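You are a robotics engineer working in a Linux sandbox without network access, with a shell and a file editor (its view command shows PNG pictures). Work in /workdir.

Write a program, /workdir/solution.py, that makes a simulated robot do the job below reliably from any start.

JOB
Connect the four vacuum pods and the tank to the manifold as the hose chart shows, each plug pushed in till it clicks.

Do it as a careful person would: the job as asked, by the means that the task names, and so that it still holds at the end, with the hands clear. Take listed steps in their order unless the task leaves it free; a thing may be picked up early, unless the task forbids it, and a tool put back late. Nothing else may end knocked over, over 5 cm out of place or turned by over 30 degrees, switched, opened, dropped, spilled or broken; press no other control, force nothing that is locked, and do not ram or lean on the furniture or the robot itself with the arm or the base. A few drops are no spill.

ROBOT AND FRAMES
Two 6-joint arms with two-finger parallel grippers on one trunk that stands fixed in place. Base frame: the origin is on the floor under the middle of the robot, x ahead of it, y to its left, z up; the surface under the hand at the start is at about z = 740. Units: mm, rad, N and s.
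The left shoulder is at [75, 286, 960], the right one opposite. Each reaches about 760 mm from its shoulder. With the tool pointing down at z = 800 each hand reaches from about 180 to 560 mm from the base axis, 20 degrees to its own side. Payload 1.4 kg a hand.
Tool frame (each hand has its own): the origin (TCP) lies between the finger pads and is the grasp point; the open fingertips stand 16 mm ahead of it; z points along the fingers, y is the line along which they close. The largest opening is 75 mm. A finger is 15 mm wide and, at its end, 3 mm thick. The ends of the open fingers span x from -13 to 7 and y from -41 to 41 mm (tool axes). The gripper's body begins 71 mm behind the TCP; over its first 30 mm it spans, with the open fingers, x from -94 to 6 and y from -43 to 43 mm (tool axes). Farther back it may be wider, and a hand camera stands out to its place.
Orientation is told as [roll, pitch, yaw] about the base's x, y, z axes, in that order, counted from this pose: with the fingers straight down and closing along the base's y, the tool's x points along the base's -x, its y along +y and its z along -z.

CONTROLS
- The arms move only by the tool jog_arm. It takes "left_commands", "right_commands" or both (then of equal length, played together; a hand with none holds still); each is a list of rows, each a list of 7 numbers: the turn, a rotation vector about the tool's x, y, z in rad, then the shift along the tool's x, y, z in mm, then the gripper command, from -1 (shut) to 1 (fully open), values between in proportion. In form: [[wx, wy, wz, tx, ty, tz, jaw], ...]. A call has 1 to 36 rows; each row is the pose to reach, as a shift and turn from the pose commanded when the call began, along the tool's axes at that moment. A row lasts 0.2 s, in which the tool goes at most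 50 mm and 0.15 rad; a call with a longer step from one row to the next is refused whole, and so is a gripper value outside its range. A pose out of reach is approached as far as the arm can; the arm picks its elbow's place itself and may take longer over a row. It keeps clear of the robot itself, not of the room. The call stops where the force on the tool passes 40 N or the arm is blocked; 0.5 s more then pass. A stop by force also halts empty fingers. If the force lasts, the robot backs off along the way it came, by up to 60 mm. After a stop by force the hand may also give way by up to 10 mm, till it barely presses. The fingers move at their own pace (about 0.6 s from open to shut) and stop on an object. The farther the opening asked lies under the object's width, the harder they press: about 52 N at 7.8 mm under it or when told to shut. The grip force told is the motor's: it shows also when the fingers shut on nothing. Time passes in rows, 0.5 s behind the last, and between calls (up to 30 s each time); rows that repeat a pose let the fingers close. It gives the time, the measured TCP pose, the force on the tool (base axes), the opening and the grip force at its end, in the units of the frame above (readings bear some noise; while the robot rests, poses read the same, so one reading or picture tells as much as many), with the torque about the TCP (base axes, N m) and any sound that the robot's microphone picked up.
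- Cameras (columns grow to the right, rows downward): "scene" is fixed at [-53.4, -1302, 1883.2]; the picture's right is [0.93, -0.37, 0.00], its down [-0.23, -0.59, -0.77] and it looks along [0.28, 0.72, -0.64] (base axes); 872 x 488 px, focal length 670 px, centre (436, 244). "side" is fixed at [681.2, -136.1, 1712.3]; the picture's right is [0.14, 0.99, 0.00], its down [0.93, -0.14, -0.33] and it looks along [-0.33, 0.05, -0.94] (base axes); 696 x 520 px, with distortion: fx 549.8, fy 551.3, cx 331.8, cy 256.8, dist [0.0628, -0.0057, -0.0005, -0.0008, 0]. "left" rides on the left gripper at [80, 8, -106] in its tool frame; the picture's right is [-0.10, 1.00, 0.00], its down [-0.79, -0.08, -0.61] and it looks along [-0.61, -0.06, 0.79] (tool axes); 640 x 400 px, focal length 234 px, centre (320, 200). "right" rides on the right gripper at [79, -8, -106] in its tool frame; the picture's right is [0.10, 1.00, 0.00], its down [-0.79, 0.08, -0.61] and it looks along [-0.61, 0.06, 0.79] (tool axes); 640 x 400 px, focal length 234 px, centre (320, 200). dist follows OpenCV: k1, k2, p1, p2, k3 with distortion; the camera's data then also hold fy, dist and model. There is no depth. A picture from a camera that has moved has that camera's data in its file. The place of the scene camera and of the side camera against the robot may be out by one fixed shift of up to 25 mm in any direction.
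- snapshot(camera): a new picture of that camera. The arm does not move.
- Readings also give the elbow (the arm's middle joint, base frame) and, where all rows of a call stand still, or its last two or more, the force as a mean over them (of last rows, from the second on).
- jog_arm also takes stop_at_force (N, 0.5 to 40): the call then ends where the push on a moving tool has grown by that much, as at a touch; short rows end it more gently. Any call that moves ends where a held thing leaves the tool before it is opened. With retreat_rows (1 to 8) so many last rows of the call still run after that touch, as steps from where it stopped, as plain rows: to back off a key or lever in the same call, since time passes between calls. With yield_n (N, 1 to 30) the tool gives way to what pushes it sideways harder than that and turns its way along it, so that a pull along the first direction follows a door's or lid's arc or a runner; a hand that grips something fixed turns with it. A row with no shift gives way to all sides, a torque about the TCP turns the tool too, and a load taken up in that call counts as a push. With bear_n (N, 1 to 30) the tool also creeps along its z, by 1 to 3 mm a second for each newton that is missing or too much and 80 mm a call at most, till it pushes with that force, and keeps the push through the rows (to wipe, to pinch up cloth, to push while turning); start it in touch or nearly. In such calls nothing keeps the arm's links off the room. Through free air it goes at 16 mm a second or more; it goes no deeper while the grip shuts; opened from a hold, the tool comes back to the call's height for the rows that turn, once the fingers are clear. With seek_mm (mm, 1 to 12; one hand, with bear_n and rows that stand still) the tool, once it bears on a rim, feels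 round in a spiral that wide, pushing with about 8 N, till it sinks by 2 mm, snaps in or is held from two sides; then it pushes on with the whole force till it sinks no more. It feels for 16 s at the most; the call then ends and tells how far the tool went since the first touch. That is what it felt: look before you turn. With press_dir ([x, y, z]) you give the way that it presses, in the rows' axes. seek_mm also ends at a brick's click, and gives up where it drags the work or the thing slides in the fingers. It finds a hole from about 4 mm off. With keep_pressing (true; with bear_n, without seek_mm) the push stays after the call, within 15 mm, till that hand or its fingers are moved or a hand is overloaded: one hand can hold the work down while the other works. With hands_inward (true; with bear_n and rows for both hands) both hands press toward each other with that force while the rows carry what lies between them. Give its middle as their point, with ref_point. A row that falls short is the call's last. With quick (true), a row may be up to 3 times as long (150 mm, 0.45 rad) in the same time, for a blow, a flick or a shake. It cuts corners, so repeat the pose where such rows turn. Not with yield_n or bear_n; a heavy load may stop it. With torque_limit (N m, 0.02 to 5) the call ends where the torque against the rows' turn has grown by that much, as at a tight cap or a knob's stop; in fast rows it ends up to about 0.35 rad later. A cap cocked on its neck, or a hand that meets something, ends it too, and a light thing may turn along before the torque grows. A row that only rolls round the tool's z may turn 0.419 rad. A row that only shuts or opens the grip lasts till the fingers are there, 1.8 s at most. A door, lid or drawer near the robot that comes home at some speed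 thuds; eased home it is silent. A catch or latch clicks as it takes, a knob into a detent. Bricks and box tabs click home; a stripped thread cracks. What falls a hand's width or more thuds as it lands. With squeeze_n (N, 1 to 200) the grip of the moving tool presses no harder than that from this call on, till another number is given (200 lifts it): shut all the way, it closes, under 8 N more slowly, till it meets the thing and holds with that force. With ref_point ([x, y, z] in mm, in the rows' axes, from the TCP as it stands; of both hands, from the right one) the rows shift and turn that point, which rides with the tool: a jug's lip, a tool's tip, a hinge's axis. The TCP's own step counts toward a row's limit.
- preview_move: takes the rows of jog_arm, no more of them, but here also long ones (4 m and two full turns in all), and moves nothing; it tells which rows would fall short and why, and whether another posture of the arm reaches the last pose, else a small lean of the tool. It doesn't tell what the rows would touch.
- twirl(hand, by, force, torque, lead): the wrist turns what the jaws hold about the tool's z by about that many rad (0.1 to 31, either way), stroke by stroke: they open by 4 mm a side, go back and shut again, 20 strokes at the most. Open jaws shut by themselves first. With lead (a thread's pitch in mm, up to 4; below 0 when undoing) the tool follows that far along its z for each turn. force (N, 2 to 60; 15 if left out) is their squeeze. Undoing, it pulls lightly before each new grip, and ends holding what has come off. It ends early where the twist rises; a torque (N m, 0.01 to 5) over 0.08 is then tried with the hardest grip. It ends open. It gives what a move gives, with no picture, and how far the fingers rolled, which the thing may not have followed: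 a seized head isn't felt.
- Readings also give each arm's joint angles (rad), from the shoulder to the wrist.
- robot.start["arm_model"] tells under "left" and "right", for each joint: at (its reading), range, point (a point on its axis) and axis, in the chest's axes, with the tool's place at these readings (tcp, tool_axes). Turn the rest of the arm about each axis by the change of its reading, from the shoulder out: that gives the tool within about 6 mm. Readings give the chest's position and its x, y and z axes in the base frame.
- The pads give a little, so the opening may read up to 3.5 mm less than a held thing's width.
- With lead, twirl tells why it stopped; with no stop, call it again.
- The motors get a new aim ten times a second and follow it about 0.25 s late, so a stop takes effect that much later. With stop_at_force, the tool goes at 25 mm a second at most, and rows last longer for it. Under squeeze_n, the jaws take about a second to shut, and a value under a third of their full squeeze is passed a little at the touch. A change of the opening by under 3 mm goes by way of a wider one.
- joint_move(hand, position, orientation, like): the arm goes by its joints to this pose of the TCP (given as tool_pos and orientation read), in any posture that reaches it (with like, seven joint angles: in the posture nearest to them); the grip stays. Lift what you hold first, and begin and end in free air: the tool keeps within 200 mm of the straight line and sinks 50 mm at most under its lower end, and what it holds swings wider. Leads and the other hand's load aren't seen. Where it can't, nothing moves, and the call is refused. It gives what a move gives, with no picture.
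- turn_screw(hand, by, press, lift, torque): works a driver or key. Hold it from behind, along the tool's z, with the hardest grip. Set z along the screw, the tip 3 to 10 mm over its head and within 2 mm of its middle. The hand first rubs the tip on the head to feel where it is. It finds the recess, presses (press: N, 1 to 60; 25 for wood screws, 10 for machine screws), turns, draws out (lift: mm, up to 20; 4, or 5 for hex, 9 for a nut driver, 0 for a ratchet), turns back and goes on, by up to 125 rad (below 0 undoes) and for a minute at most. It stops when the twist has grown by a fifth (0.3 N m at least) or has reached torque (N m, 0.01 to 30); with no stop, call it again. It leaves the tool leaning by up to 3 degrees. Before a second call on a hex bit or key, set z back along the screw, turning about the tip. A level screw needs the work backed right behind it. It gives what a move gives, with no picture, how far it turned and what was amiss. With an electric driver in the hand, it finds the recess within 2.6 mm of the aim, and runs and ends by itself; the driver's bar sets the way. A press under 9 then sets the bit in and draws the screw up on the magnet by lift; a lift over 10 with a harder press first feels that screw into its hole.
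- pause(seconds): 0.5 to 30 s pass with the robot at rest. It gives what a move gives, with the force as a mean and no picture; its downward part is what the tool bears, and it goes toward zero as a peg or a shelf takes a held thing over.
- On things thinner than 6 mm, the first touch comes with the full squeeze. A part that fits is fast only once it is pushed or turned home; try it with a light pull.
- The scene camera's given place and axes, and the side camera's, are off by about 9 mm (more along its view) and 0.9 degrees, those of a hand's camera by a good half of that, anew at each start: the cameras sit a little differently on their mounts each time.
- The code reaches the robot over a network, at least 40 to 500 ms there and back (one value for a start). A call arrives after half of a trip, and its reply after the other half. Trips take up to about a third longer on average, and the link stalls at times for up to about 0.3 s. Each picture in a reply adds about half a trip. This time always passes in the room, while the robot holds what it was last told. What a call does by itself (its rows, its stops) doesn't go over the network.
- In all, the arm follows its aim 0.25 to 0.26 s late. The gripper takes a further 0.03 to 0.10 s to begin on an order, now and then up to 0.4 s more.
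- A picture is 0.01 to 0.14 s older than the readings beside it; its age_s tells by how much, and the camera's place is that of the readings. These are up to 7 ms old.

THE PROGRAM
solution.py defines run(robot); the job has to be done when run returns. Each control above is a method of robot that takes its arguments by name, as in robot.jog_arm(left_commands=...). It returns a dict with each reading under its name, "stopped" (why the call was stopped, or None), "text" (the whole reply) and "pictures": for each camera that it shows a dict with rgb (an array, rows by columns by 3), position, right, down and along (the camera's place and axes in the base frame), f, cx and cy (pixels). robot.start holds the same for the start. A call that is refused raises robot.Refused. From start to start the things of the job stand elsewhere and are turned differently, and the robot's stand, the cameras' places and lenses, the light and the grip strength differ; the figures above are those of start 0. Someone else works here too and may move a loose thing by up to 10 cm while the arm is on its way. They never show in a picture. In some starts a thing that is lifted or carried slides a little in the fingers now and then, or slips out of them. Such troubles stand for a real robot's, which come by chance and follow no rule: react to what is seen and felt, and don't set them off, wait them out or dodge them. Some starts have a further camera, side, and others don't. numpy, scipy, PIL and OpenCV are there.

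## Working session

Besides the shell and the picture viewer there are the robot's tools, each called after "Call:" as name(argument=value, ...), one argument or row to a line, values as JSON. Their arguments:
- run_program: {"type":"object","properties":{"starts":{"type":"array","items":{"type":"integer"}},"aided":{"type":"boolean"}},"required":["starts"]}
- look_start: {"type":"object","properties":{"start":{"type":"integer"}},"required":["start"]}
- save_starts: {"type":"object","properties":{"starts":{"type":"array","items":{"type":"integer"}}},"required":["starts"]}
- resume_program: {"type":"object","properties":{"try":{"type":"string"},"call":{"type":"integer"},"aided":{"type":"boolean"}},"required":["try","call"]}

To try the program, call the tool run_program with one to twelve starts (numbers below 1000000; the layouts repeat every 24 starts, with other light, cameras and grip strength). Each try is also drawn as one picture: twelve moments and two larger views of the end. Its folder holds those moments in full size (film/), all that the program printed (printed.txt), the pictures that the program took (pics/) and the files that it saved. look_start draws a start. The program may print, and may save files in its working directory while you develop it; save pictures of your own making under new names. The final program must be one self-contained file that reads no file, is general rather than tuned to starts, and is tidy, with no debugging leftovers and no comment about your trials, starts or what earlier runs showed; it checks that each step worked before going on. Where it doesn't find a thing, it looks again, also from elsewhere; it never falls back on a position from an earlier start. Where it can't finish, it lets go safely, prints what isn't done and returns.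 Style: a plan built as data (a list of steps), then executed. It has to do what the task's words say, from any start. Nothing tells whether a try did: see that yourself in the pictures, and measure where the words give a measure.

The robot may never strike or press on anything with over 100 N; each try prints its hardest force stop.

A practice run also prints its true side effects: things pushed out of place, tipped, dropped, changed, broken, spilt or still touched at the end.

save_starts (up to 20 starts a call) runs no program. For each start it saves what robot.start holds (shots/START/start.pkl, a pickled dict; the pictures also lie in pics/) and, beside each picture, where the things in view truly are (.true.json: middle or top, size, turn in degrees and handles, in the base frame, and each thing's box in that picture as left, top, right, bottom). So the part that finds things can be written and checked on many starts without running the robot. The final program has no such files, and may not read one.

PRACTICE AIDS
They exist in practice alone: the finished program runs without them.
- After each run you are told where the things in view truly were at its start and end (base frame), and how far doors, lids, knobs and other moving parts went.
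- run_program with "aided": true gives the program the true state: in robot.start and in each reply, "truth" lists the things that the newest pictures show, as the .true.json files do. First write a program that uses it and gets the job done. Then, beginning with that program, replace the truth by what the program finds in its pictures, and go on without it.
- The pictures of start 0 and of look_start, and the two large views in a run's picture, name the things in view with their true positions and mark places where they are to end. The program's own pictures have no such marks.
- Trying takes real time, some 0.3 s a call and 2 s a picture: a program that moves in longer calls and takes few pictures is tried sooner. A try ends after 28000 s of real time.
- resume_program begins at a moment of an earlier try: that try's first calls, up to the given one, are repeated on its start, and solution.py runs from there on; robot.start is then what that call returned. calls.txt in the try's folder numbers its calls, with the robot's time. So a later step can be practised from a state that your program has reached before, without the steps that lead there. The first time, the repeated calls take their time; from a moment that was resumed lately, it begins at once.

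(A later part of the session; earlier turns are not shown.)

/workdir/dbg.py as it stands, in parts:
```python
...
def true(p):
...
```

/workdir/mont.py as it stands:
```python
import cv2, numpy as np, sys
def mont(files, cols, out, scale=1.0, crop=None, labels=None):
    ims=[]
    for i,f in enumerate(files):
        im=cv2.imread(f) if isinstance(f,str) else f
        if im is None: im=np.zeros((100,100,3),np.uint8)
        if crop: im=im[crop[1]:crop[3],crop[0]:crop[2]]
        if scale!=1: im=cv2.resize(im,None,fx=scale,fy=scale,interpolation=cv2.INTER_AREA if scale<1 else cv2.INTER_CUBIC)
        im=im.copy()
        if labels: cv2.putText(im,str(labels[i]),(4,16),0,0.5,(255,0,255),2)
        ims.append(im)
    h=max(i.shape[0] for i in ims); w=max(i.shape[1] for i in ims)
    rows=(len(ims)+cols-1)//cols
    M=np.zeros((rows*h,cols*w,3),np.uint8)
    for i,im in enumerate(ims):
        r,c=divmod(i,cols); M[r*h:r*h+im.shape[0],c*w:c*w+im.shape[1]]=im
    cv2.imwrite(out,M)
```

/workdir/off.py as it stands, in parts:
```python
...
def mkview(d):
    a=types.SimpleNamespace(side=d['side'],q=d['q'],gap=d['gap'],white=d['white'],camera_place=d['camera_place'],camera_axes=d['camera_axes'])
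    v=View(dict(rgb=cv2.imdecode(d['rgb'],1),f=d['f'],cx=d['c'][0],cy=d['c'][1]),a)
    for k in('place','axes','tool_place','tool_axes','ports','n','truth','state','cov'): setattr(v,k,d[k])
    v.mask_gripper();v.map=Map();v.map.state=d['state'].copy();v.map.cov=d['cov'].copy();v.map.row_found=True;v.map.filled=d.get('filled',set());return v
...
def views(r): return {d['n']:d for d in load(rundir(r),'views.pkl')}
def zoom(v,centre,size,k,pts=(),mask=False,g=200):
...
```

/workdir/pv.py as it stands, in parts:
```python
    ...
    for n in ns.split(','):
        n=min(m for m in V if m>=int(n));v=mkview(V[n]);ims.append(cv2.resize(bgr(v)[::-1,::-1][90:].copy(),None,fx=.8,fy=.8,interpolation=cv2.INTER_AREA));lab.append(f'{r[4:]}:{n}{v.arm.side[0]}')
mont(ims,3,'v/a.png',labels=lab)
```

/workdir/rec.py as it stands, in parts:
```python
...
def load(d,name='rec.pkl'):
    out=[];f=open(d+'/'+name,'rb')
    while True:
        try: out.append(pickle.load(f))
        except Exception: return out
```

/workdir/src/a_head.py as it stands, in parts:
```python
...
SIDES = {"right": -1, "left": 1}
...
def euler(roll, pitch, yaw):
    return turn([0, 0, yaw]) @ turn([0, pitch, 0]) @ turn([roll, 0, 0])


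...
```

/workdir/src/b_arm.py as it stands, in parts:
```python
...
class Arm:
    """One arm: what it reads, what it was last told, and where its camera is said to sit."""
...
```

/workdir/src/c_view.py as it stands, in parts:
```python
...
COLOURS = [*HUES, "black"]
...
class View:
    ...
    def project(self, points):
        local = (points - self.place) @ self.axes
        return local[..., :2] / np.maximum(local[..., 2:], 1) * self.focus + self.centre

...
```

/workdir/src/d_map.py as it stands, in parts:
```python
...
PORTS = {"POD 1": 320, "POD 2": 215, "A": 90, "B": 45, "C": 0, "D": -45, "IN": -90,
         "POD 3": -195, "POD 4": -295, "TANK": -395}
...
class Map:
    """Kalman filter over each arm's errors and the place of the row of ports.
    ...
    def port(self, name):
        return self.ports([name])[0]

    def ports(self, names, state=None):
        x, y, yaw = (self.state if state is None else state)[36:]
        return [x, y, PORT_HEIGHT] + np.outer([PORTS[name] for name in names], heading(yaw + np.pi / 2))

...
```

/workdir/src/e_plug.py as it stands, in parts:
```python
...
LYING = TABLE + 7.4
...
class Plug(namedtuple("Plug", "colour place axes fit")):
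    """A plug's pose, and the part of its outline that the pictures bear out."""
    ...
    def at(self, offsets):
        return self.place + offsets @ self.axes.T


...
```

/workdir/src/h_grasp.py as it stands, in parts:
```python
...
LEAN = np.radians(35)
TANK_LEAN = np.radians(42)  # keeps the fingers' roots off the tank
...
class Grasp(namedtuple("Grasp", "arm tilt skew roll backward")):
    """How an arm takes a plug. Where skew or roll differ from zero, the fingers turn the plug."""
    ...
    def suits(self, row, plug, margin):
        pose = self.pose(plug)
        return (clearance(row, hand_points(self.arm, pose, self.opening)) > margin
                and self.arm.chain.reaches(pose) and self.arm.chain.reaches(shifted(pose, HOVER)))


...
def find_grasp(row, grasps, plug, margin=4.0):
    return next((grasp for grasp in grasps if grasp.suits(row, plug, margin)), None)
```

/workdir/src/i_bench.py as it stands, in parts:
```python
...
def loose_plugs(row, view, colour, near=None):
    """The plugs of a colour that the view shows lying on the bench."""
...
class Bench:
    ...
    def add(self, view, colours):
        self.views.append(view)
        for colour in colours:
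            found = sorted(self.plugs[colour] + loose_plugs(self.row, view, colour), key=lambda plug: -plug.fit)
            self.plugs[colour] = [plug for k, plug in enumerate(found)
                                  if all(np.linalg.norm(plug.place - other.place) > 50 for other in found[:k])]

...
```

View /workdir/v/a.png

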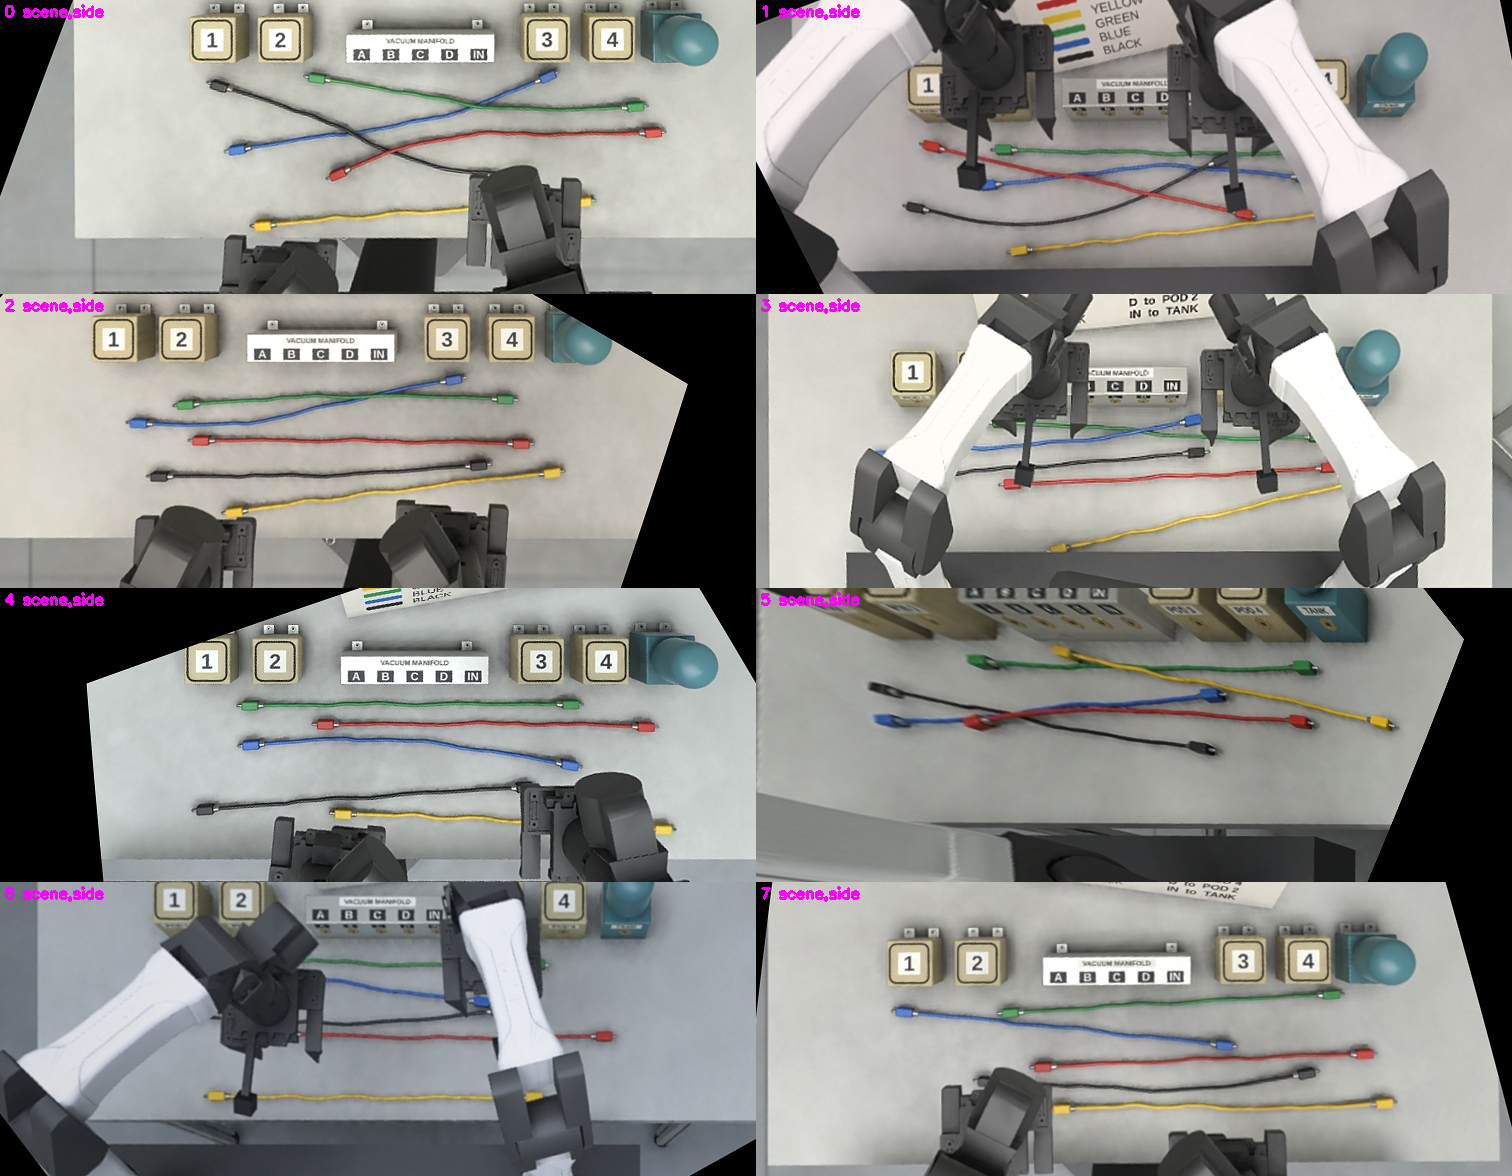

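```bash
cd /workdir && cat > t18.py <<'E'
from off import *
import pickle
st=pickle.load(open('shots/0/start.pkl','rb'));R,L=[Arm(st,s) for s in SIDES]
print(np.degrees(R.chain.low),np.degrees(R.chain.high))
m=Map();m.state[36:]=[600,0,0]
for yaw in(-60,-90,-115):
    print('yaw',yaw,' columns y=+150..-500 step 25; R: #plain42 +plain35 s skew/roll 42, t 35 | vertical f/b/B both || left arm')
    for x in range(480,179,-30):
        a=b=c=''
        for y in range(150,-501,-25):
            p=Plug('red',np.array([x,y,LYING]),euler(0,0,np.radians(yaw)),1)
            def ok(arm,t,plain): return find_grasp(m,[Grasp(arm,t,s,r,False) for s in((0,) if plain else(.42,-.42)) for r in((0,) if plain else(0,.3,-.3))],p)
            a+='#' if ok(R,TANK_LEAN,1) else '+' if ok(R,LEAN,1) else 's' if ok(R,TANK_LEAN,0) else 't' if ok(R,LEAN,0) else '.'
            f=any(Grasp(R,t,0,0,False).suits(m,p,4) for t in(0,.15,.35));k=any(Grasp(R,t,0,0,True).suits(m,p,4) for t in(0,.15,.35))
            b+='B' if f and k else 'f' if f else 'b' if k else '.'
            c+='+' if ok(L,LEAN,1) else 't' if ok(L,LEAN,0) else 'f' if Grasp(L,.15,0,0,False).suits(m,p,4) else '.'
        print(x,a,'|',b,'||',c)
print('    ^150  ^0  ^-100   ^-300   ^-500')
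E
python t18.py
cat > lay2.py <<'E'
import json,glob,numpy as np,pickle
out={}
for s in range(24):
    A={}
    for f in glob.glob(f'/workdir/shots/{s}/pics/*.true.json'):
        T=json.load(open(f))['things']
        for t in T: A[(t['name'],tuple(t['centre']))]=t
    o='';D={}
    for c in('green','blue','red','black','yellow'):
        E=sorted([t['centre'] for t in A.values() if t['name']==c+' hose plug'],key=lambda p:-p[1]);M=[t for t in A.values() if t['name']==c+' hose'][0]
        o+=' '+c[0:3]
        for e in E:
            h=min(M['corners'],key=lambda k:np.linalg.norm(np.array(k)-e));yaw=np.degrees(np.arctan2(e[1]-h[1],e[0]-h[0]));o+=' (%d,%4d,%4d%s)'%(e[0],e[1],yaw,'' if e[2]<750 else ' z%d'%e[2]);D.setdefault(c,[]).append((e,yaw))
    print('%2d'%s,o);out[s]=D
pickle.dump(out,open('lay.pkl','wb'))
E
python lay2.py
```

```text
[-148.00  -88.00    2.00  -88.00    2.00 -118.00] [173.00 118.00 175.00  88.00 178.00 118.00]
yaw -60  columns y=+150..-500 step 25; R: #plain42 +plain35 s skew/roll 42, t 35 | vertical f/b/B both || left arm
480 .sssssss################### | ......BBBBBBBBBBBffffffffff || ++++++++++++++t............
450 tssssss+################### | ....BBBBBBBBBBBBBBfffffffff || +++++++++++++++t...........
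420 ssssss++################### | ...BBBBBBBBBBBBBBBfffffffff || ++++++++++++++++t..........
390 ssssssss+################## | .bBBBBBBBBBBBBBBBBfffffffff || +++++++++++++++++..........
360 sssssssss++################ | bBBBBBBBBBBBBBBBBBfffffffff || +++++++++++++++++t.........
330 ......tttt++############### | bbBBBBBBBBBBBBBBBBfffffffff || ++++++++++++++++++t........
300 ............+############## | bbbbBBBBBBBBBBBBBBfffffffff || ++++++++++++++++++t........
270 ................ttsssssssss | bbbbbbBBBBBBBBBBBBBffffffff || ttttttttttttttttttt........
240 .................tsssssssss | bbbbbbbbbbbbbbbb........... || ttttttttttttttttttt........
210 ........................... | ........................... || ...........................
180 ........................... | ........................... || ...........................
yaw -90  columns y=+150..-500 step 25; R: #plain42 +plain35 s skew/roll 42, t 35 | vertical f/b/B both || left arm
480 ........tsssssss+########## | ....bbbbbbBBBBBBBBBBBBBBBBB || ++++++++++++ttt............
450 ........tsssssss+########## | ..bbbbbbbbbBBBBBBBBBBBBBBBf || +++++++++++++ttt...........
420 .........tssssss++######### | .bbbbbbbbbbBBBBBBBBBBBBBBBf || +++++++++++++++t...........
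390 ..........ttsssss+######### | bbbbbbbbbbbbBBBBBBBBBBBBBff || ++++++++++++++++t..........
360 ...........tsssss+######### | bbbbbbbbbbbbBBBBBBBBBBBBBff || +++++++++++++++++..........
330 ..........ttssssss+######## | bbbbbbbbbbbbbBBBBBBBBBBBfff || +++++++++++++++++t.........
300 ............tsssss+######## | bbbbbbbbbbbbbBBBBBBBBBBBfff || ++++++++++++++++++.........
270 .............tssss++####### | bbbbbbbbbbbbbbBBBBBBBBBffff || ++++++++++++++++++tt.......
240 ...................+####### | bbbbbbbbbbbbbbBBBBBBBBBffff || +++++++++++++++++++........
210 .....................tsssss | ..........................f || ..........ttttt............
180 ..........................s | ........................... || ...........................
yaw -115  columns y=+150..-500 step 25; R: #plain42 +plain35 s skew/roll 42, t 35 | vertical f/b/B both || left arm
480 ................tssssss+### | ...bbbbbbbbbbbbbbbBBBBBBBBB || ttttttttttttt..............
450 ................ttsssss+### | ..bbbbbbbbbbbbbbbbBBBBBBBBB || ttttttttttttttt............
420 .................tsssss+### | .bbbbbbbbbbbbbbbbbBBBBBBBBB || ttttttttttttttt............
390 ................tssssss+### | bbbbbbbbbbbbbbbbbbBBBBBBBBB || tttttttttttttttt...........
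360 ................tssssss+### | bbbbbbbbbbbbbbbbbbBBBBBBBBB || ttttttttttt++tttt..........
330 .................tssss+#### | bbbbbbbbbbbbbbbbbbBBBBBBBBB || tttttttttt++++tttt.........
300 .................tssss+#### | bbbbbbbbbbbbbbbbbbBBBBBBBBB || ttttttttt++++++tttt........
270 .................ttsss+#### | bbbbbbbbbbbbbbbbbbBBBBBBBBB || tttttttt++++++++ttt........
240 ..................tsss+#### | bbbbbbbbbbbbbbbbbbbbBBBBBBB || ttttttt+++++++++tt.........
210 ..................tsss+#### | .........................fB || ttttt++++++++++++t.........
180 ........................sss | ........................... || ...........................
    ^150  ^0  ^-100   ^-300   ^-500
 0  gre (486,  97,  81) (439,-422, -87) blu (370, 227,  98) (489,-280, -67) red (330,  63, 115) (397,-451, -87) bla (474, 256,  72) (330,-241, -90) yel (246, 185,  92) (285,-337, -84)
 1  gre (372, 199,  90) (363,-324, -90) blu (315, 227,  95) (320,-294, -98) red (379, 317,  75) (263,-194,-100) bla (279, 345,  78) (351,-158, -69 z751) yel (206, 176,  98) (264,-345, -84)
 2  gre (443, 306,  92) (452,-217, -92) blu (412, 383,  87) (484,-133, -78) red (384, 281,  90) (380,-243, -90) bla (325, 349,  90) (345,-174, -84) yel (268, 226,  95) (333,-293, -84)
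 3  gre (393, 214,  87) (368,-309, -90) blu (338, 417,  95) (396,-103, -79) red (292, 196,  92) (318,-327, -87) bla (302, 413,  95) (343,-109, -84) yel (184, 120, 104) (299,-391, -75)
 4  gre (426, 190,  90) (428,-333, -90) blu (362, 188,  92) (329,-332,-101) red (395,  67,  90) (392,-456, -90) bla (256, 263,  92) (292,-259, -87) yel (250,  38,  87) (225,-484, -92)
 5  gre (478, 212,  90) (472,-311, -90) blu (382, 359,  90) (426,-162, -87) red (379, 216, 100) (384,-305, -98) bla (432, 370,  81) (340,-145, -98) yel (493,  75,  75) (383,-437,-104)
 6  gre (492, 245,  87) (475,-278, -90) blu (489, 330,  81) (413,-188, -98) red (360, 134,  90) (357,-389, -90) bla (391, 306,  87) (400,-216, -81) yel (258, 250,  90) (256,-274, -90)
 7  gre (419, 199,  92) (445,-324, -87) blu (421, 371,  84) (364,-149, -98) red (331, 147,  92) (349,-377, -87) bla (308, 238,  87) (318,-283, -79) yel (263, 116,  92) (269,-407, -87)
 8  gre (429, 299,  92) (435,-225, -90) blu (391, 368,  90) (379,-155, -92) red (323, 268,  92) (358,-255, -87) bla (309, 205,  92) (314,-319, -87) yel (236, 254,  90) (233,-270, -90)
 9  gre (470, 205,  90) (485,-319, -90) blu (427, 350,  90) (419,-174, -90) red (367, 148,  98) (343,-373, -92) bla (368, 331,  87) (314,-189, -95) yel (288, 168, 111) (424,-336, -81)
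10  gre (507, 329,  87) (480,-194, -90) blu (475, 266,  87) (378,-247, -98) red (393, 151,  92) (463,-367, -84) bla (318, 383,  92) (350,-139, -87) yel (255, 107, 100) (357,-407, -78)
11  gre (413, 246,  92) (432,-277, -87) blu (328, 343, 100) (334,-176,-100) red (317, 184,  87) (291,-339, -92) bla (311, 292, 100) (377,-226, -90) yel (254, 295,  90) (237,-228, -92)
12  gre (426, 211,  90) (429,-312, -90) blu (353, 307, 100) (354,-215, -90) red (333, 183,  95) (337,-340, -90) bla (265, 335,  92) (310,-187, -84) yel (199, 183,  95) (241,-339, -84)
13  gre (383, 214,  98) (476,-299, -84) blu (436, 178,  92) (420,-345, -92) red (376,  60,  90) (357,-463, -92) bla (262, 191, 101) (256,-321,-109) yel (341, 115,  75) (285,-402, -87)
14  gre (408, 271,  92) (405,-250,-103) blu (339, 343,  92) (386,-177, -78) red (458, 146,  73) (333,-362,-101) bla (367, 390,  87) (506, -85, -47 z811) yel (267, 224,  90) (280,-300, -87)
15  gre (477, 162,  95) (484,-360, -81) blu (446, 296,  84) (441,-226, -81) red (400, 127,  95) (437,-395, -87) bla (361, 395, 103) (502,-106, -64) yel (310, 112,  95) (345,-410, -84)
16  gre (439, 167,  84) (407,-355, -92) blu (436, 303,  84) (350,-212, -95) red (351,  74, 110) (391,-441, -92) bla (258, 182,  90) (274,-342, -87) yel (242,  91,  90) (260,-432, -90)
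17  gre (434,  94,  84) (391,-428, -95) blu (346, 245,  92) (388,-276, -87) red (438, 246,  78) (319,-263, -98) bla (251, 159,  90) (307,-360, -76) yel (303,  28,  87) (274,-494, -90)
18  gre (451,  87,  98) (486,-434, -78) blu (418, 218,  78) (506,-284, -68) red (294, 200,  90) (451,-281, -53 z751) bla (350,  69,  95) (399,-451, -81) yel (249, 133,  95) (284,-390, -87)
19  gre (385, 155,  98) (415,-365, -95) blu (373, 202,  90) (375,-322, -90) red (335, 179,  87) (330,-345, -90) bla (434, 269,  92) (389,-251, -95) yel (217, 161,  90) (236,-362, -90)
20  gre (358, 353,  84) (426,-161, -73) blu (441, 438,  84) (435, -85, -92) red (452, 268,  63) (386,-242, -90) bla (364, 428,  75) (293, -90, -98) yel (244, 251,  92) (254,-273, -90)
21  gre (457, 174,  81) (453,-347, -84) blu (428, 269,  90) (491,-247, -92) red (399, 148,  84) (406,-374, -87) bla (362, 216,  84) (344,-307, -92) yel (317, 177,  81) (250,-342, -95)
22  gre (385, 204, 106) (441,-314, -87) blu (450, 339,  84) (365,-177, -95) red (353, 157,  81) (267,-356,-112) bla (354, 314,  81) (239,-193,-115) yel (262,  85,  95) (318,-435, -81)
23  gre (370, 368,  92) (386,-156, -87) blu (300, 473,  92) (324, -50, -87) red (261, 244,  95) (315,-277, -84) bla (225, 434,  90) (247, -89, -87) yel (213, 318,  87) (186,-205, -92)
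```

```bash
cd /workdir && cat > tv.py <<'E'
"""tv.py 023/1:207,226 ... : the last two bench views before these calls laid flat (robot at the bottom); o = true plugs, line = detections"""
from off import *
k=.5;X,Y=np.meshgrid(np.arange(580,140,-1/k),np.arange(500,-520,-1/k),indexing='ij');W=np.stack([X,Y,0*X+745],-1)
px=lambda p:(int((500-p[1])*k),int((580-p[0])*k))
ims=[];lab=[]
for a in sys.argv[1:]:
    r,ns=a.split(':');V=views(r.replace('/','_start'))
    for n in map(int,ns.split(',')):
        high=[m for m in V if m<=n+1 and V[m]['gap']>70]
        ms=[max(m for m in high if V[m]['side']==s) for s in SIDES]
        ms=sorted(m for m in high if m>=min(ms)-1-3*0)[-2:] if 0 else ms
        out=np.zeros(X.shape+(3,),np.float32);best=np.full(X.shape,1e9)
        for m in ms:
            v=mkview(V[m]);c=v.at(v.rgb,W);d=np.linalg.norm(W-v.place,axis=-1);ok=np.isfinite(c).all(-1)&(d<best);out[ok]=c[ok];best[ok]=d[ok]
        im=np.clip(out[...,::-1]*215,0,255).astype(np.uint8).copy()
        for t in V[ms[-1]]['truth'] or []:
            if 'plug' in t['name'] and t['centre'][2]<765: cv2.circle(im,px(t['centre']),13,(255,0,255),1)
        ims.append(im);lab.append(f'{r[4:]}:{n} '+','.join(p.replace('POD ','') for p in PORTS if p in v.map.filled))
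mont(ims,3,'v/a.png',labels=lab)
E
python sm.py 023 | sed -E 's/ low\(p[-0-9.]+ f([0-9.]+)\)/ f\1/; s/ => True//; s/ => False/ --/' | grep -v ' OUT' | cut -c1-110 | sed -n '/start10/,$p' | grep -v high:None | sed -n '15,200p'; python tv.py 023/0:152,165,188 023/1:60,130,184,207,226 023/3:161,174,217,296 023/5:84,137,167
```

```text
327@529 yellow POD 1 R Piece LAY f0.88 g4.60 --
340@572 yellow B L f0.76 g14.0 off-2.1 |353 -1 0 -6 t89 x-1,1,-8,t88 x-1,1,-9,t87 |365 -1 0 -7 t89 x-1,1,-10,t
387@645 yellow POD 1 L f0.79 g14.2 off0.05 |400 -1 0 -5 t90 x-1,0,-8,t89 x-1,0,-8,t89 |412 -1 0 -7 t90 x-1,0,-
 434 718 END [] 17
== 023_start14
15@25 green POD 4 R f0.66 g13.9 off0.95 |28 2 0 0 t90 SNAP
38@64 green C L f0.75 g14.1 off-0.8 |51 -1 2 -4 t91 x-1,3,-5,t90 x-1,3,-7,t89 |63 -1 1 -6 t90 x-1,1,-8,t89 x-1
85@146 black TANK R f0.56 STOPF g14.5 off3.43 |98! 4 0 -3 t97 SNAP MISS
108@184 black IN R f0.79 g14.0 off0.23 |121 2 0 -1 t91 SNAP
131@224 red A L Piece LAY f0.85 g4.80 MISS --
145@247 red A L Piece LAY f0.60 g0.00 MISS --
157@269 blue POD 2 R Piece LAY f0.73 g4.50 STOPr MISS --
177@307 red POD 3 R Piece LAY f0.82 g8.10 --
196@348 red POD 3 R Piece LAY f0.45 g5.50 MISS --
212@377 red POD 3 L Piece LAY f0.83 g4.20 MISS --
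231@411 red A R Piece LAY f0.87 g4.30 POP, --
244@437 yellow POD 1 L LAY f0.82 STOPF MISS --
254@458 yellow POD 1 R Piece LAY f0.61 g4.00 THUD, --
273@498 blue D L f0.71 g14.5 off-1.1 |286 -1 1 -5 t91 x-1,1,-8,t89 x-1,1,-9,t89 MISS |298 2 0 -1 t91 SNAP
326@591 yellow B R Piece LAY f0.82 g7.40 MISS --
 MISS 388 732 END ['POD 1', 'POD 2', 'A', 'B', 'POD 3'] 22
== 023_start17
15@17 green POD 4 R f0.73 g14.2 off-1.7 |28 2 0 0 t89 SNAP
38@49 green C R f0.73 g14.0 off1.47 |51 1 0 0 t90 SNAP
61@79 red POD 3 R f0.77 g14.2 off-2.2 |74 1 0 0 t89 SNAP
84@109 red A L f0.79 g14.0 off-2.1 |97 0 0 -1 t92 SNAP
107@139 blue POD 2 L f0.73 g14.1 off-4.3 |120 2 0 0 t91 SNAP
130@168 blue D R Piece LAY f0.83 g4.90 --
143@186 blue D R f0.71 g13.9 off2.28 |156 -2 -1 -1 t90 SNAP
166@214 black TANK R f0.46 g14.3 off-3.8 |179 0 0 0 t90 x3,0,0,t90 x3,0,0,t90 |191 1 0 0 t91 x3,0,0,t90 STOPF 
222@291 yellow POD 1 R LAY STOPr --
235@310 yellow POD 1 R Piece LAY f0.86 g5.00 MISS --
254@341 yellow POD 1 L f0.77 g13.9 off-2.7 |267 1 0 -1 t90 SNAP
277@369 yellow B L f0.77 g13.9 off2.08 |290 1 0 -1 t92 SNAP
 312 417 END ['IN', 'TANK'] 12
== 023_start20
15@21 red A L f0.76 g13.8 off-1.0 |28 3 50 0 t91 SNAP
38@56 red POD 3 L f0.79 g14.2 off-1.3 |51 0 50 0 t91 SNAP
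61@92 blue POD 2 L f0.76 g14.1 off-4.4 |74 3 50 0 t90 SNAP
84@129 blue D R Piece LAY f0.70 g4.40 --
97@154 blue D L f0.72 g14.0 off0.44 |110! 1 5 0 t91 SNAP
120@186 green POD 4 L LAY f0.73 g13.9 --
133@211 green POD 4 R f0.74 g14.5 off-2.7 |146 3 -50 0 t90 SNAP
162@253 green C R Piece LAY f0.71 g5.20 POP MISS --
175@277 green C L f0.48 g13.6 off-13. RE0.79 |192! 6 5 -1 t91 STOPF SNAP
202@312 black TANK R Piece LAY f0.77 g6.40 --
215@341 black TANK R f0.71 g14.0 off-0.1 |228 4 -49 -1 t91 SNAP
238@374 black IN R f0.75 g14.1 off-1.9 |251 1 5 0 t90 SNAP
261@410 yellow POD 1 L f0.82 g14.1 off0.64 |274! 0 50 -2 t95 SNAP
284@446 yellow B L f0.77 g13.7 off-0.5 |297 2 5 -1 t91 SNAP
 307 484 END [] 14
```

View /workdir/v/a.png

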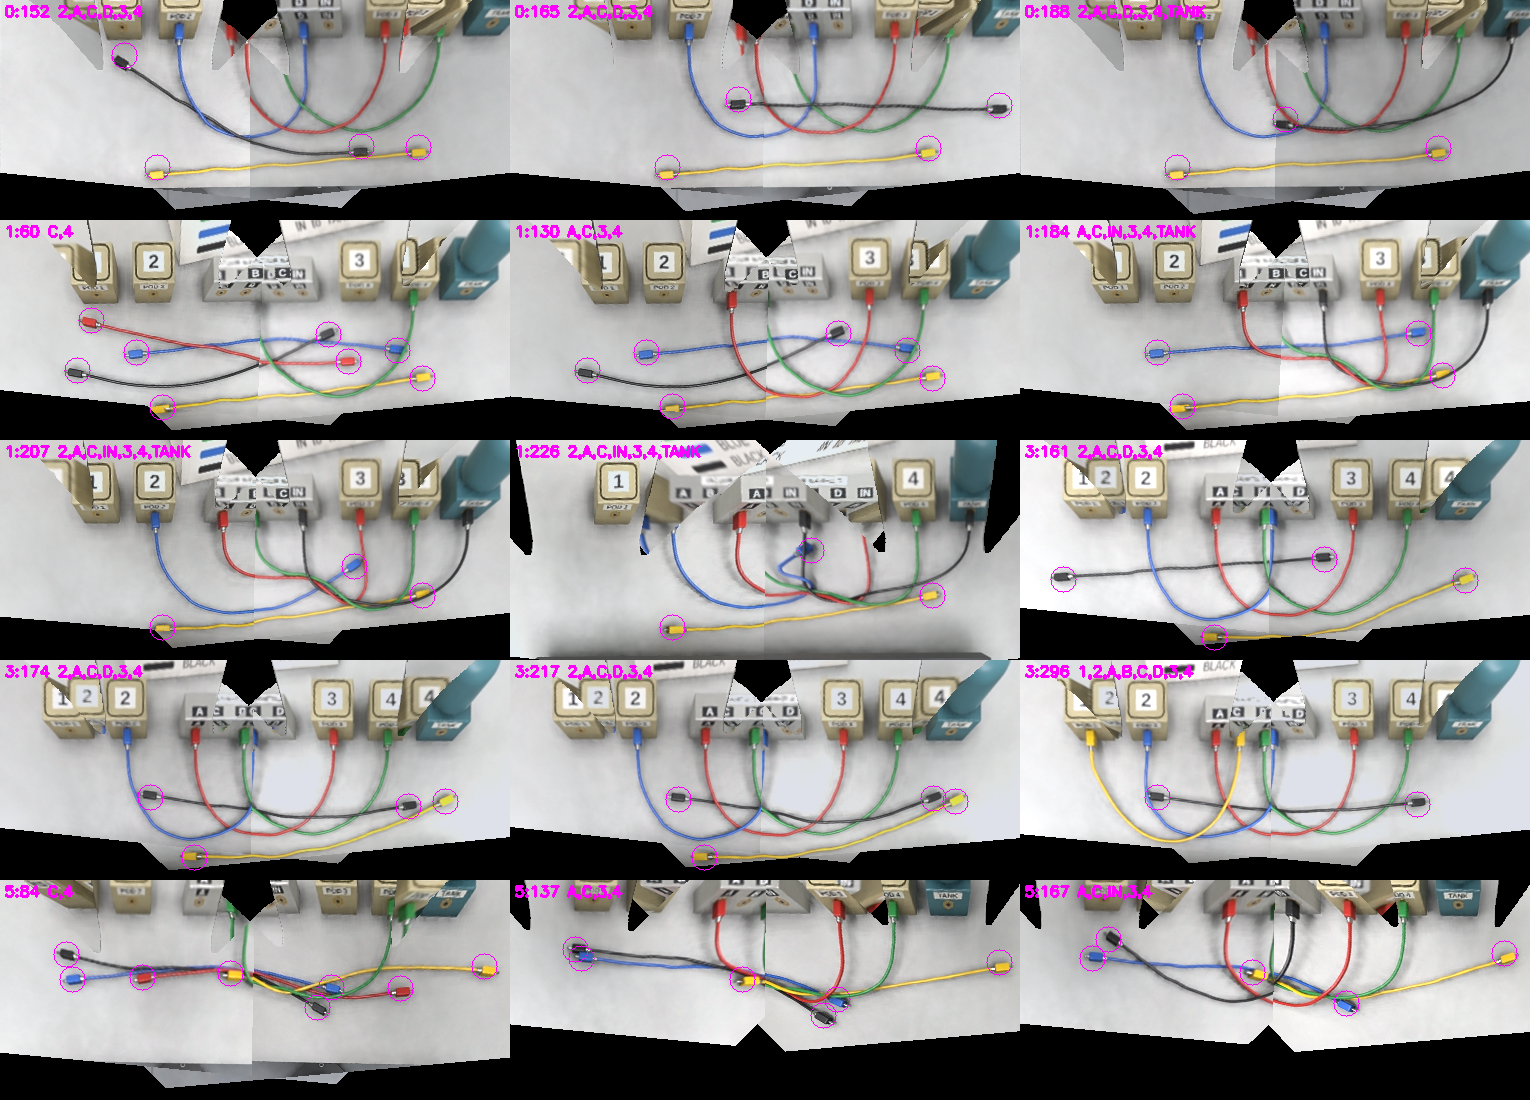

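```bash
cd /workdir && cat > t19.py <<'E'
"""collects views with true loose plugs -> det.pkl"""
from off import *
import pickle
out=[]
for r in sorted(glob.glob('runs/02[23]_*')):
    V=views(r[5:]);last={}
    for n,d in V.items():
        if d['gap']<45 or d['tool_place'][2]>1005 and d['tool_axes'][0,2]>.3 or n<12: continue
        T=[t for t in d['truth'] or [] if 'plug' in t['name']]
        key=(d['side'],tuple(np.round(d['place']/40)),tuple(sorted(tuple(np.round(np.array(t['centre'])/8)) for t in T)))
        if key in last: continue
        last[key]=1;d['run']=r[5:].replace('_start','/');out.append(d)
print(len(out),sum(d['gap']>70 for d in out));pickle.dump(out,open('det.pkl','wb'))
E
python t19.py
cat > t20.py <<'E'
"""detector against the truth"""
from off import *
import pickle
from multiprocessing import Pool
D=pickle.load(open('det.pkl','rb'))
def one(i):
    d=D[i];v=mkview(d);res=[]
    for c in COLOURS:
        T=[np.array(t['centre']) for t in d['truth'] or [] if t['name']==c+' hose plug']
        seats=v.map.ports(list(PORTS))-[14,0,0]
        P=loose_plugs(v.map,v,c)
        for t in T:
            if np.linalg.norm(seats-t,axis=1).min()<22 and t[2]>762 or t[2]<738: continue
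            ring=t+np.array([(a,b,0) for a in(-22,0,22) for b in(-30,0,30)])
            if not np.isfinite(v.at(v.value,ring[None])).all() or np.linalg.norm(t-v.place)>(430 if d['gap']>70 else 260): continue
            p=min(P,key=lambda p:np.linalg.norm(p.place-t),default=None);hit=p is not None and np.linalg.norm((p.place-t)[:2])<32
            res.append(('hit' if hit else 'miss',c,i,t,p if hit else None))
        for p in P:
            if all(np.linalg.norm((p.place-t)[:2])>32 for t in T): res.append(('fp',c,i,p.place,p))
    return [(a,b,c,d,e and tuple(e)) for a,b,c,d,e in res]
if __name__=='__main__':
    cv2.setNumThreads(1);t=time.time();R=sum(Pool(2).map(one,range(0,len(D),int(sys.argv[1]) if sys.argv[1:] else 1),8),[]);pickle.dump(R,open('detres.pkl','wb'))
    for far in(1,0):
        print('vantage' if far else 'hover',{c:[sum(r[0]==k and r[1]==c and (D[r[2]]['gap']>70)==far for r in R) for k in('hit','miss','fp')] for c in COLOURS})
    print('%.0fs'%(time.time()-t))
E
OMP_NUM_THREADS=1 python t20.py
cat > t21.py <<'E'
"""t21.py miss|fp [skip] : crops"""
from off import *
import pickle
D=pickle.load(open('det.pkl','rb'));R=[r for r in pickle.load(open('detres.pkl','rb')) if r[0]==sys.argv[1]];seen=set();ims=[];lab=[]
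for k,c,i,t,p in R:
    key=(D[i]['run'],c,tuple(np.round(t/25)),D[i]['gap']>70)
    if key in seen: continue
    seen.add(key)
    if len(seen)<=int((sys.argv+[0])[2]) or len(ims)>=60: continue
    v=mkview(D[i]);s=v.focus/np.linalg.norm(t-v.place);w=int(110*s);im=zoom(v,v.project(t),(w,w),150/w,pts=[(v.project(t),(255,0,255))])
    ims.append(cv2.resize(im,(150,150))[::-1,::-1].copy());lab.append(f"{i} {c[:3]} z{t[2]-740:.0f}")
print(len(seen));mont(ims,10,'v/a.png',labels=lab)
E
python t21.py miss
```

```text
592 414
vantage {'red': [97, 12, 1], 'yellow': [211, 10, 0], 'green': [61, 4, 0], 'blue': [131, 11, 1], 'black': [180, 18, 39]}
hover {'red': [40, 4, 3], 'yellow': [42, 2, 1], 'green': [36, 4, 0], 'blue': [33, 10, 1], 'black': [28, 8, 33]}
133s
55
```

View /workdir/v/a.png

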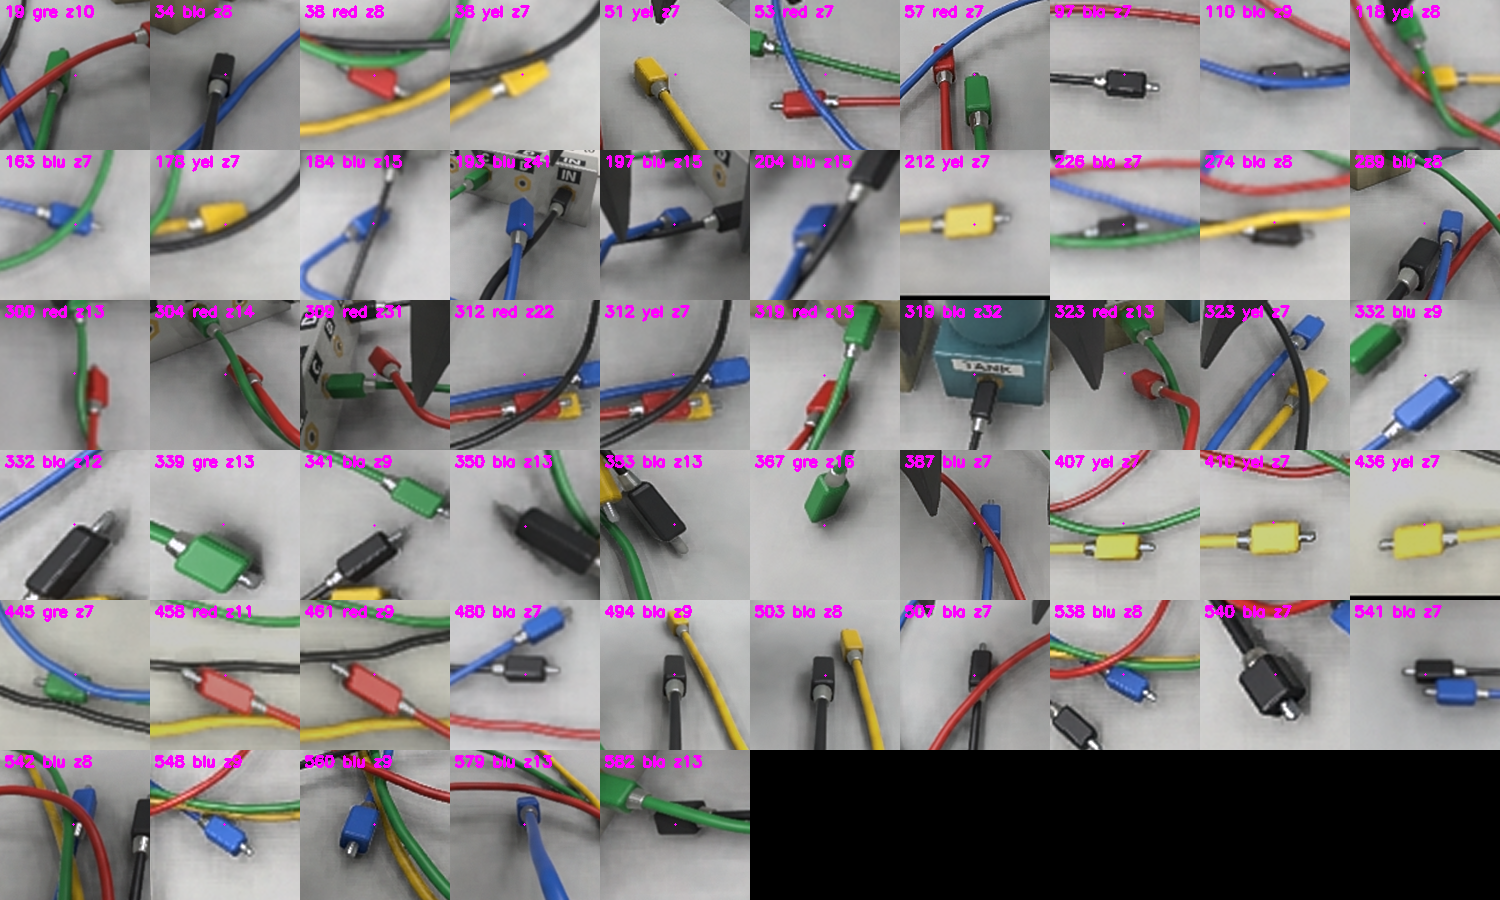

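```bash
cd /workdir && python t21.py fp
```

```text
61
```

View /workdir/v/a.png

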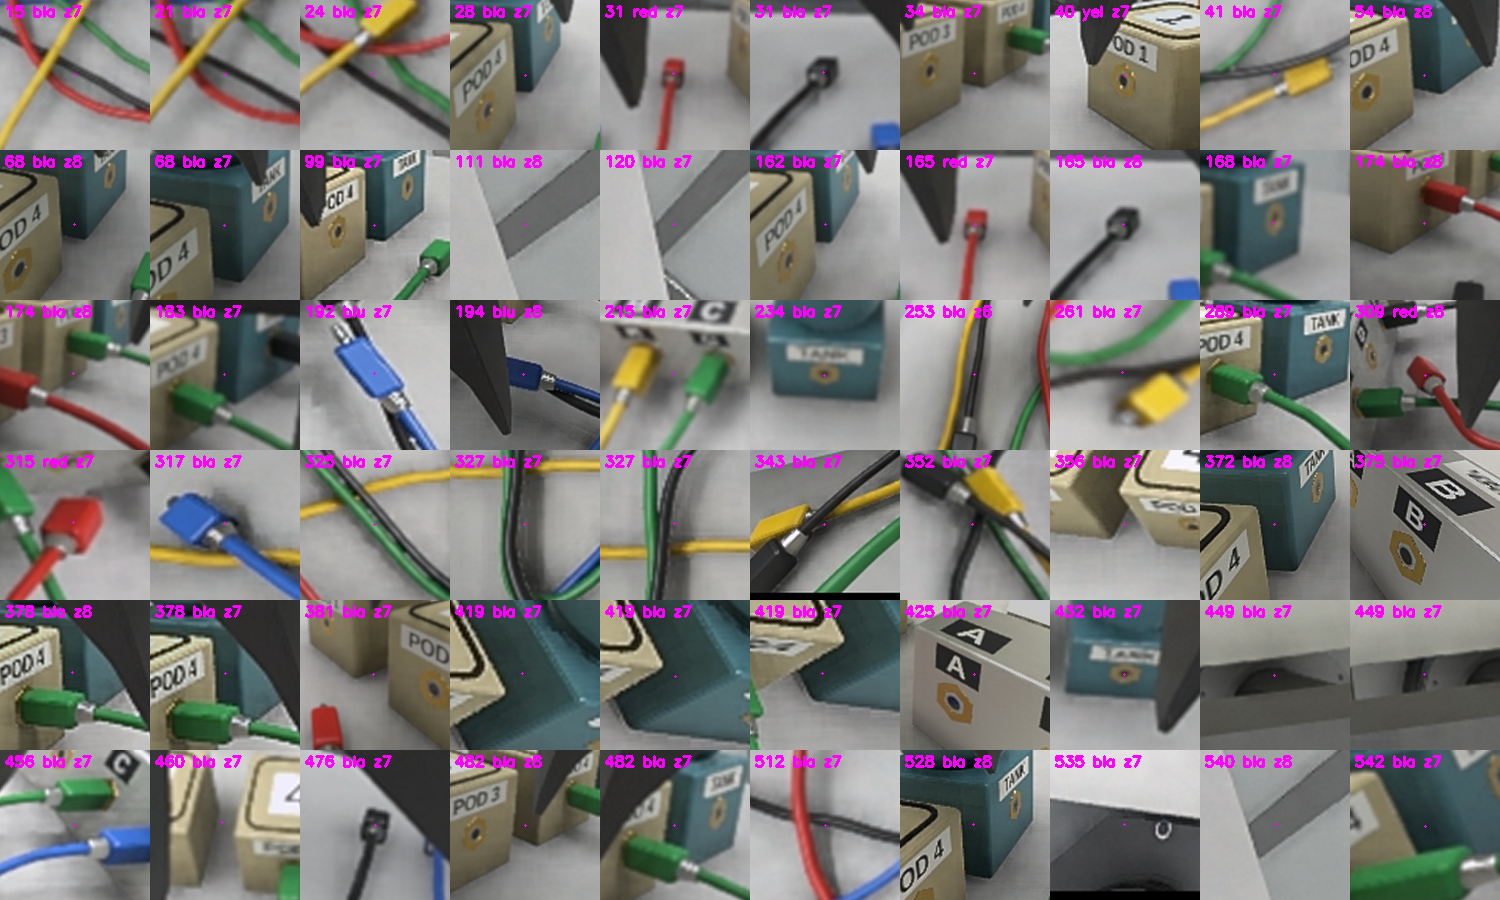

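```bash
cd /workdir && cat > t22.py <<'E'
from off import *
import pickle
D=pickle.load(open('det.pkl','rb'));R=pickle.load(open('detres.pkl','rb'))
S={};last=None
for k,c,i,t,p in R:
    if k=='fp' or i%2: continue
    if i!=last: v=mkview(D[i]);last=i
    if p is None: continue
    p=Plug(*p);pts=p.at(np.array([[(x,y,0) for x in(-8,-4,0,4,8) for y in(-3,0,3)]]));f=p.at(np.array([[(x,y,0) for x in(-8,0,8) for y in(-14,14)]]));fe=p.at(np.array([[(-17.5,y,0) for y in(-2,0,2)]]));pin=p.at(np.array([[(19,y,0) for y in(-1.5,0,1.5)]]))
    g=lambda P:np.nanmedian(v.at(v.rgb,P)[0],axis=0)
    h=lambda x:cv2.cvtColor(x[None,None].astype(np.float32),cv2.COLOR_RGB2HSV)[0,0]
    a=h(g(pts));S.setdefault(c,[]).append([(a[0]+60)%360-60,a[1],a[2],a[1]*a[2],h(g(f))[2],g(fe).min(),g(pin).min()])
    for nm,port in(('pod','POD 3'),('pod','POD 2'),('tank','TANK')):
        P=v.map.port(port)+np.array([[(0,y,z) for y in(-25,-20,20,25) for z in(-20,-10,0)]])
        if np.isfinite(v.at(v.value,P)).all(): a=h(g(P));S.setdefault(nm,[]).append([a[0],a[1],a[2],a[1]*a[2],0,0,0])
print('hue sat val chroma flank ferrule pin')
for c,a in S.items():
    print(c,len(a))
    for q in(1,10,50,90,99): print('  ',np.nanpercentile(a,q,axis=0))
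E
python t22.py 2>/dev/null
```

```text
hue sat val chroma flank ferrule pin
yellow 125
   [46.28  0.53  0.82  0.53  0.43  0.36  0.25]
   [46.80  0.61  0.95  0.65  0.68  0.48  0.32]
   [48.16  0.72  1.13  0.78  0.83  0.76  0.66]
   [57.53  0.80  1.24  0.89  0.90  0.95  0.86]
   [63.00  0.86  1.32  0.98  0.98  1.16  1.00]
pod 606
   [24.98  0.07  0.45  0.03  0.00  0.00  0.00]
   [34.62  0.19  0.54  0.11  0.00  0.00  0.00]
   [44.85  0.26  0.62  0.16  0.00  0.00  0.00]
   [47.38  0.31  0.70  0.20  0.00  0.00  0.00]
   [91.35  0.37  0.75  0.25  0.00  0.00  0.00]
tank 266
   [163.28   0.17   0.37   0.08   0.00   0.00   0.00]
   [182.16   0.23   0.43   0.11   0.00   0.00   0.00]
   [190.06   0.32   0.49   0.16   0.00   0.00   0.00]
   [191.63   0.36   0.57   0.18   0.00   0.00   0.00]
   [191.95   0.37   0.65   0.20   0.00   0.00   0.00]
black 104
   [-33.92   0.01   0.19   0.00   0.54   0.26   0.19]
   [223.60   0.02   0.25   0.01   0.67   0.53   0.31]
   [242.89   0.03   0.35   0.01   0.84   0.78   0.66]
   [269.72   0.04   0.46   0.02   0.95   0.99   0.89]
   [293.32   0.05   0.57   0.02   1.02   1.12   0.98]
red 70
   [1.16 0.59 0.66 0.46 0.55 0.23 0.18]
   [1.49 0.65 0.76 0.55 0.65 0.49 0.24]
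   [2.32 0.71 0.92 0.64 0.76 0.71 0.65]
   [2.85 0.75 1.05 0.71 0.87 0.95 0.85]
   [3.66 0.76 1.14 0.76 0.95 1.14 0.94]
green 48
   [126.28   0.42   0.47   0.24   0.49   0.29   0.28]
   [130.54   0.50   0.58   0.30   0.63   0.59   0.29]
   [133.09   0.56   0.67   0.38   0.74   0.72   0.58]
   [133.95   0.59   0.80   0.43   0.84   0.91   0.84]
   [134.64   0.61   0.95   0.45   0.99   1.04   1.06]
blue 77
   [218.36   0.60   0.69   0.47   0.55   0.24   0.22]
   [218.88   0.64   0.79   0.55   0.67   0.52   0.33]
   [219.55   0.68   0.96   0.64   0.79   0.74   0.66]
   [220.37   0.70   1.07   0.71   0.88   0.97   0.93]
   [220.85   0.72   1.14   0.76   0.95   1.24   1.07]
```

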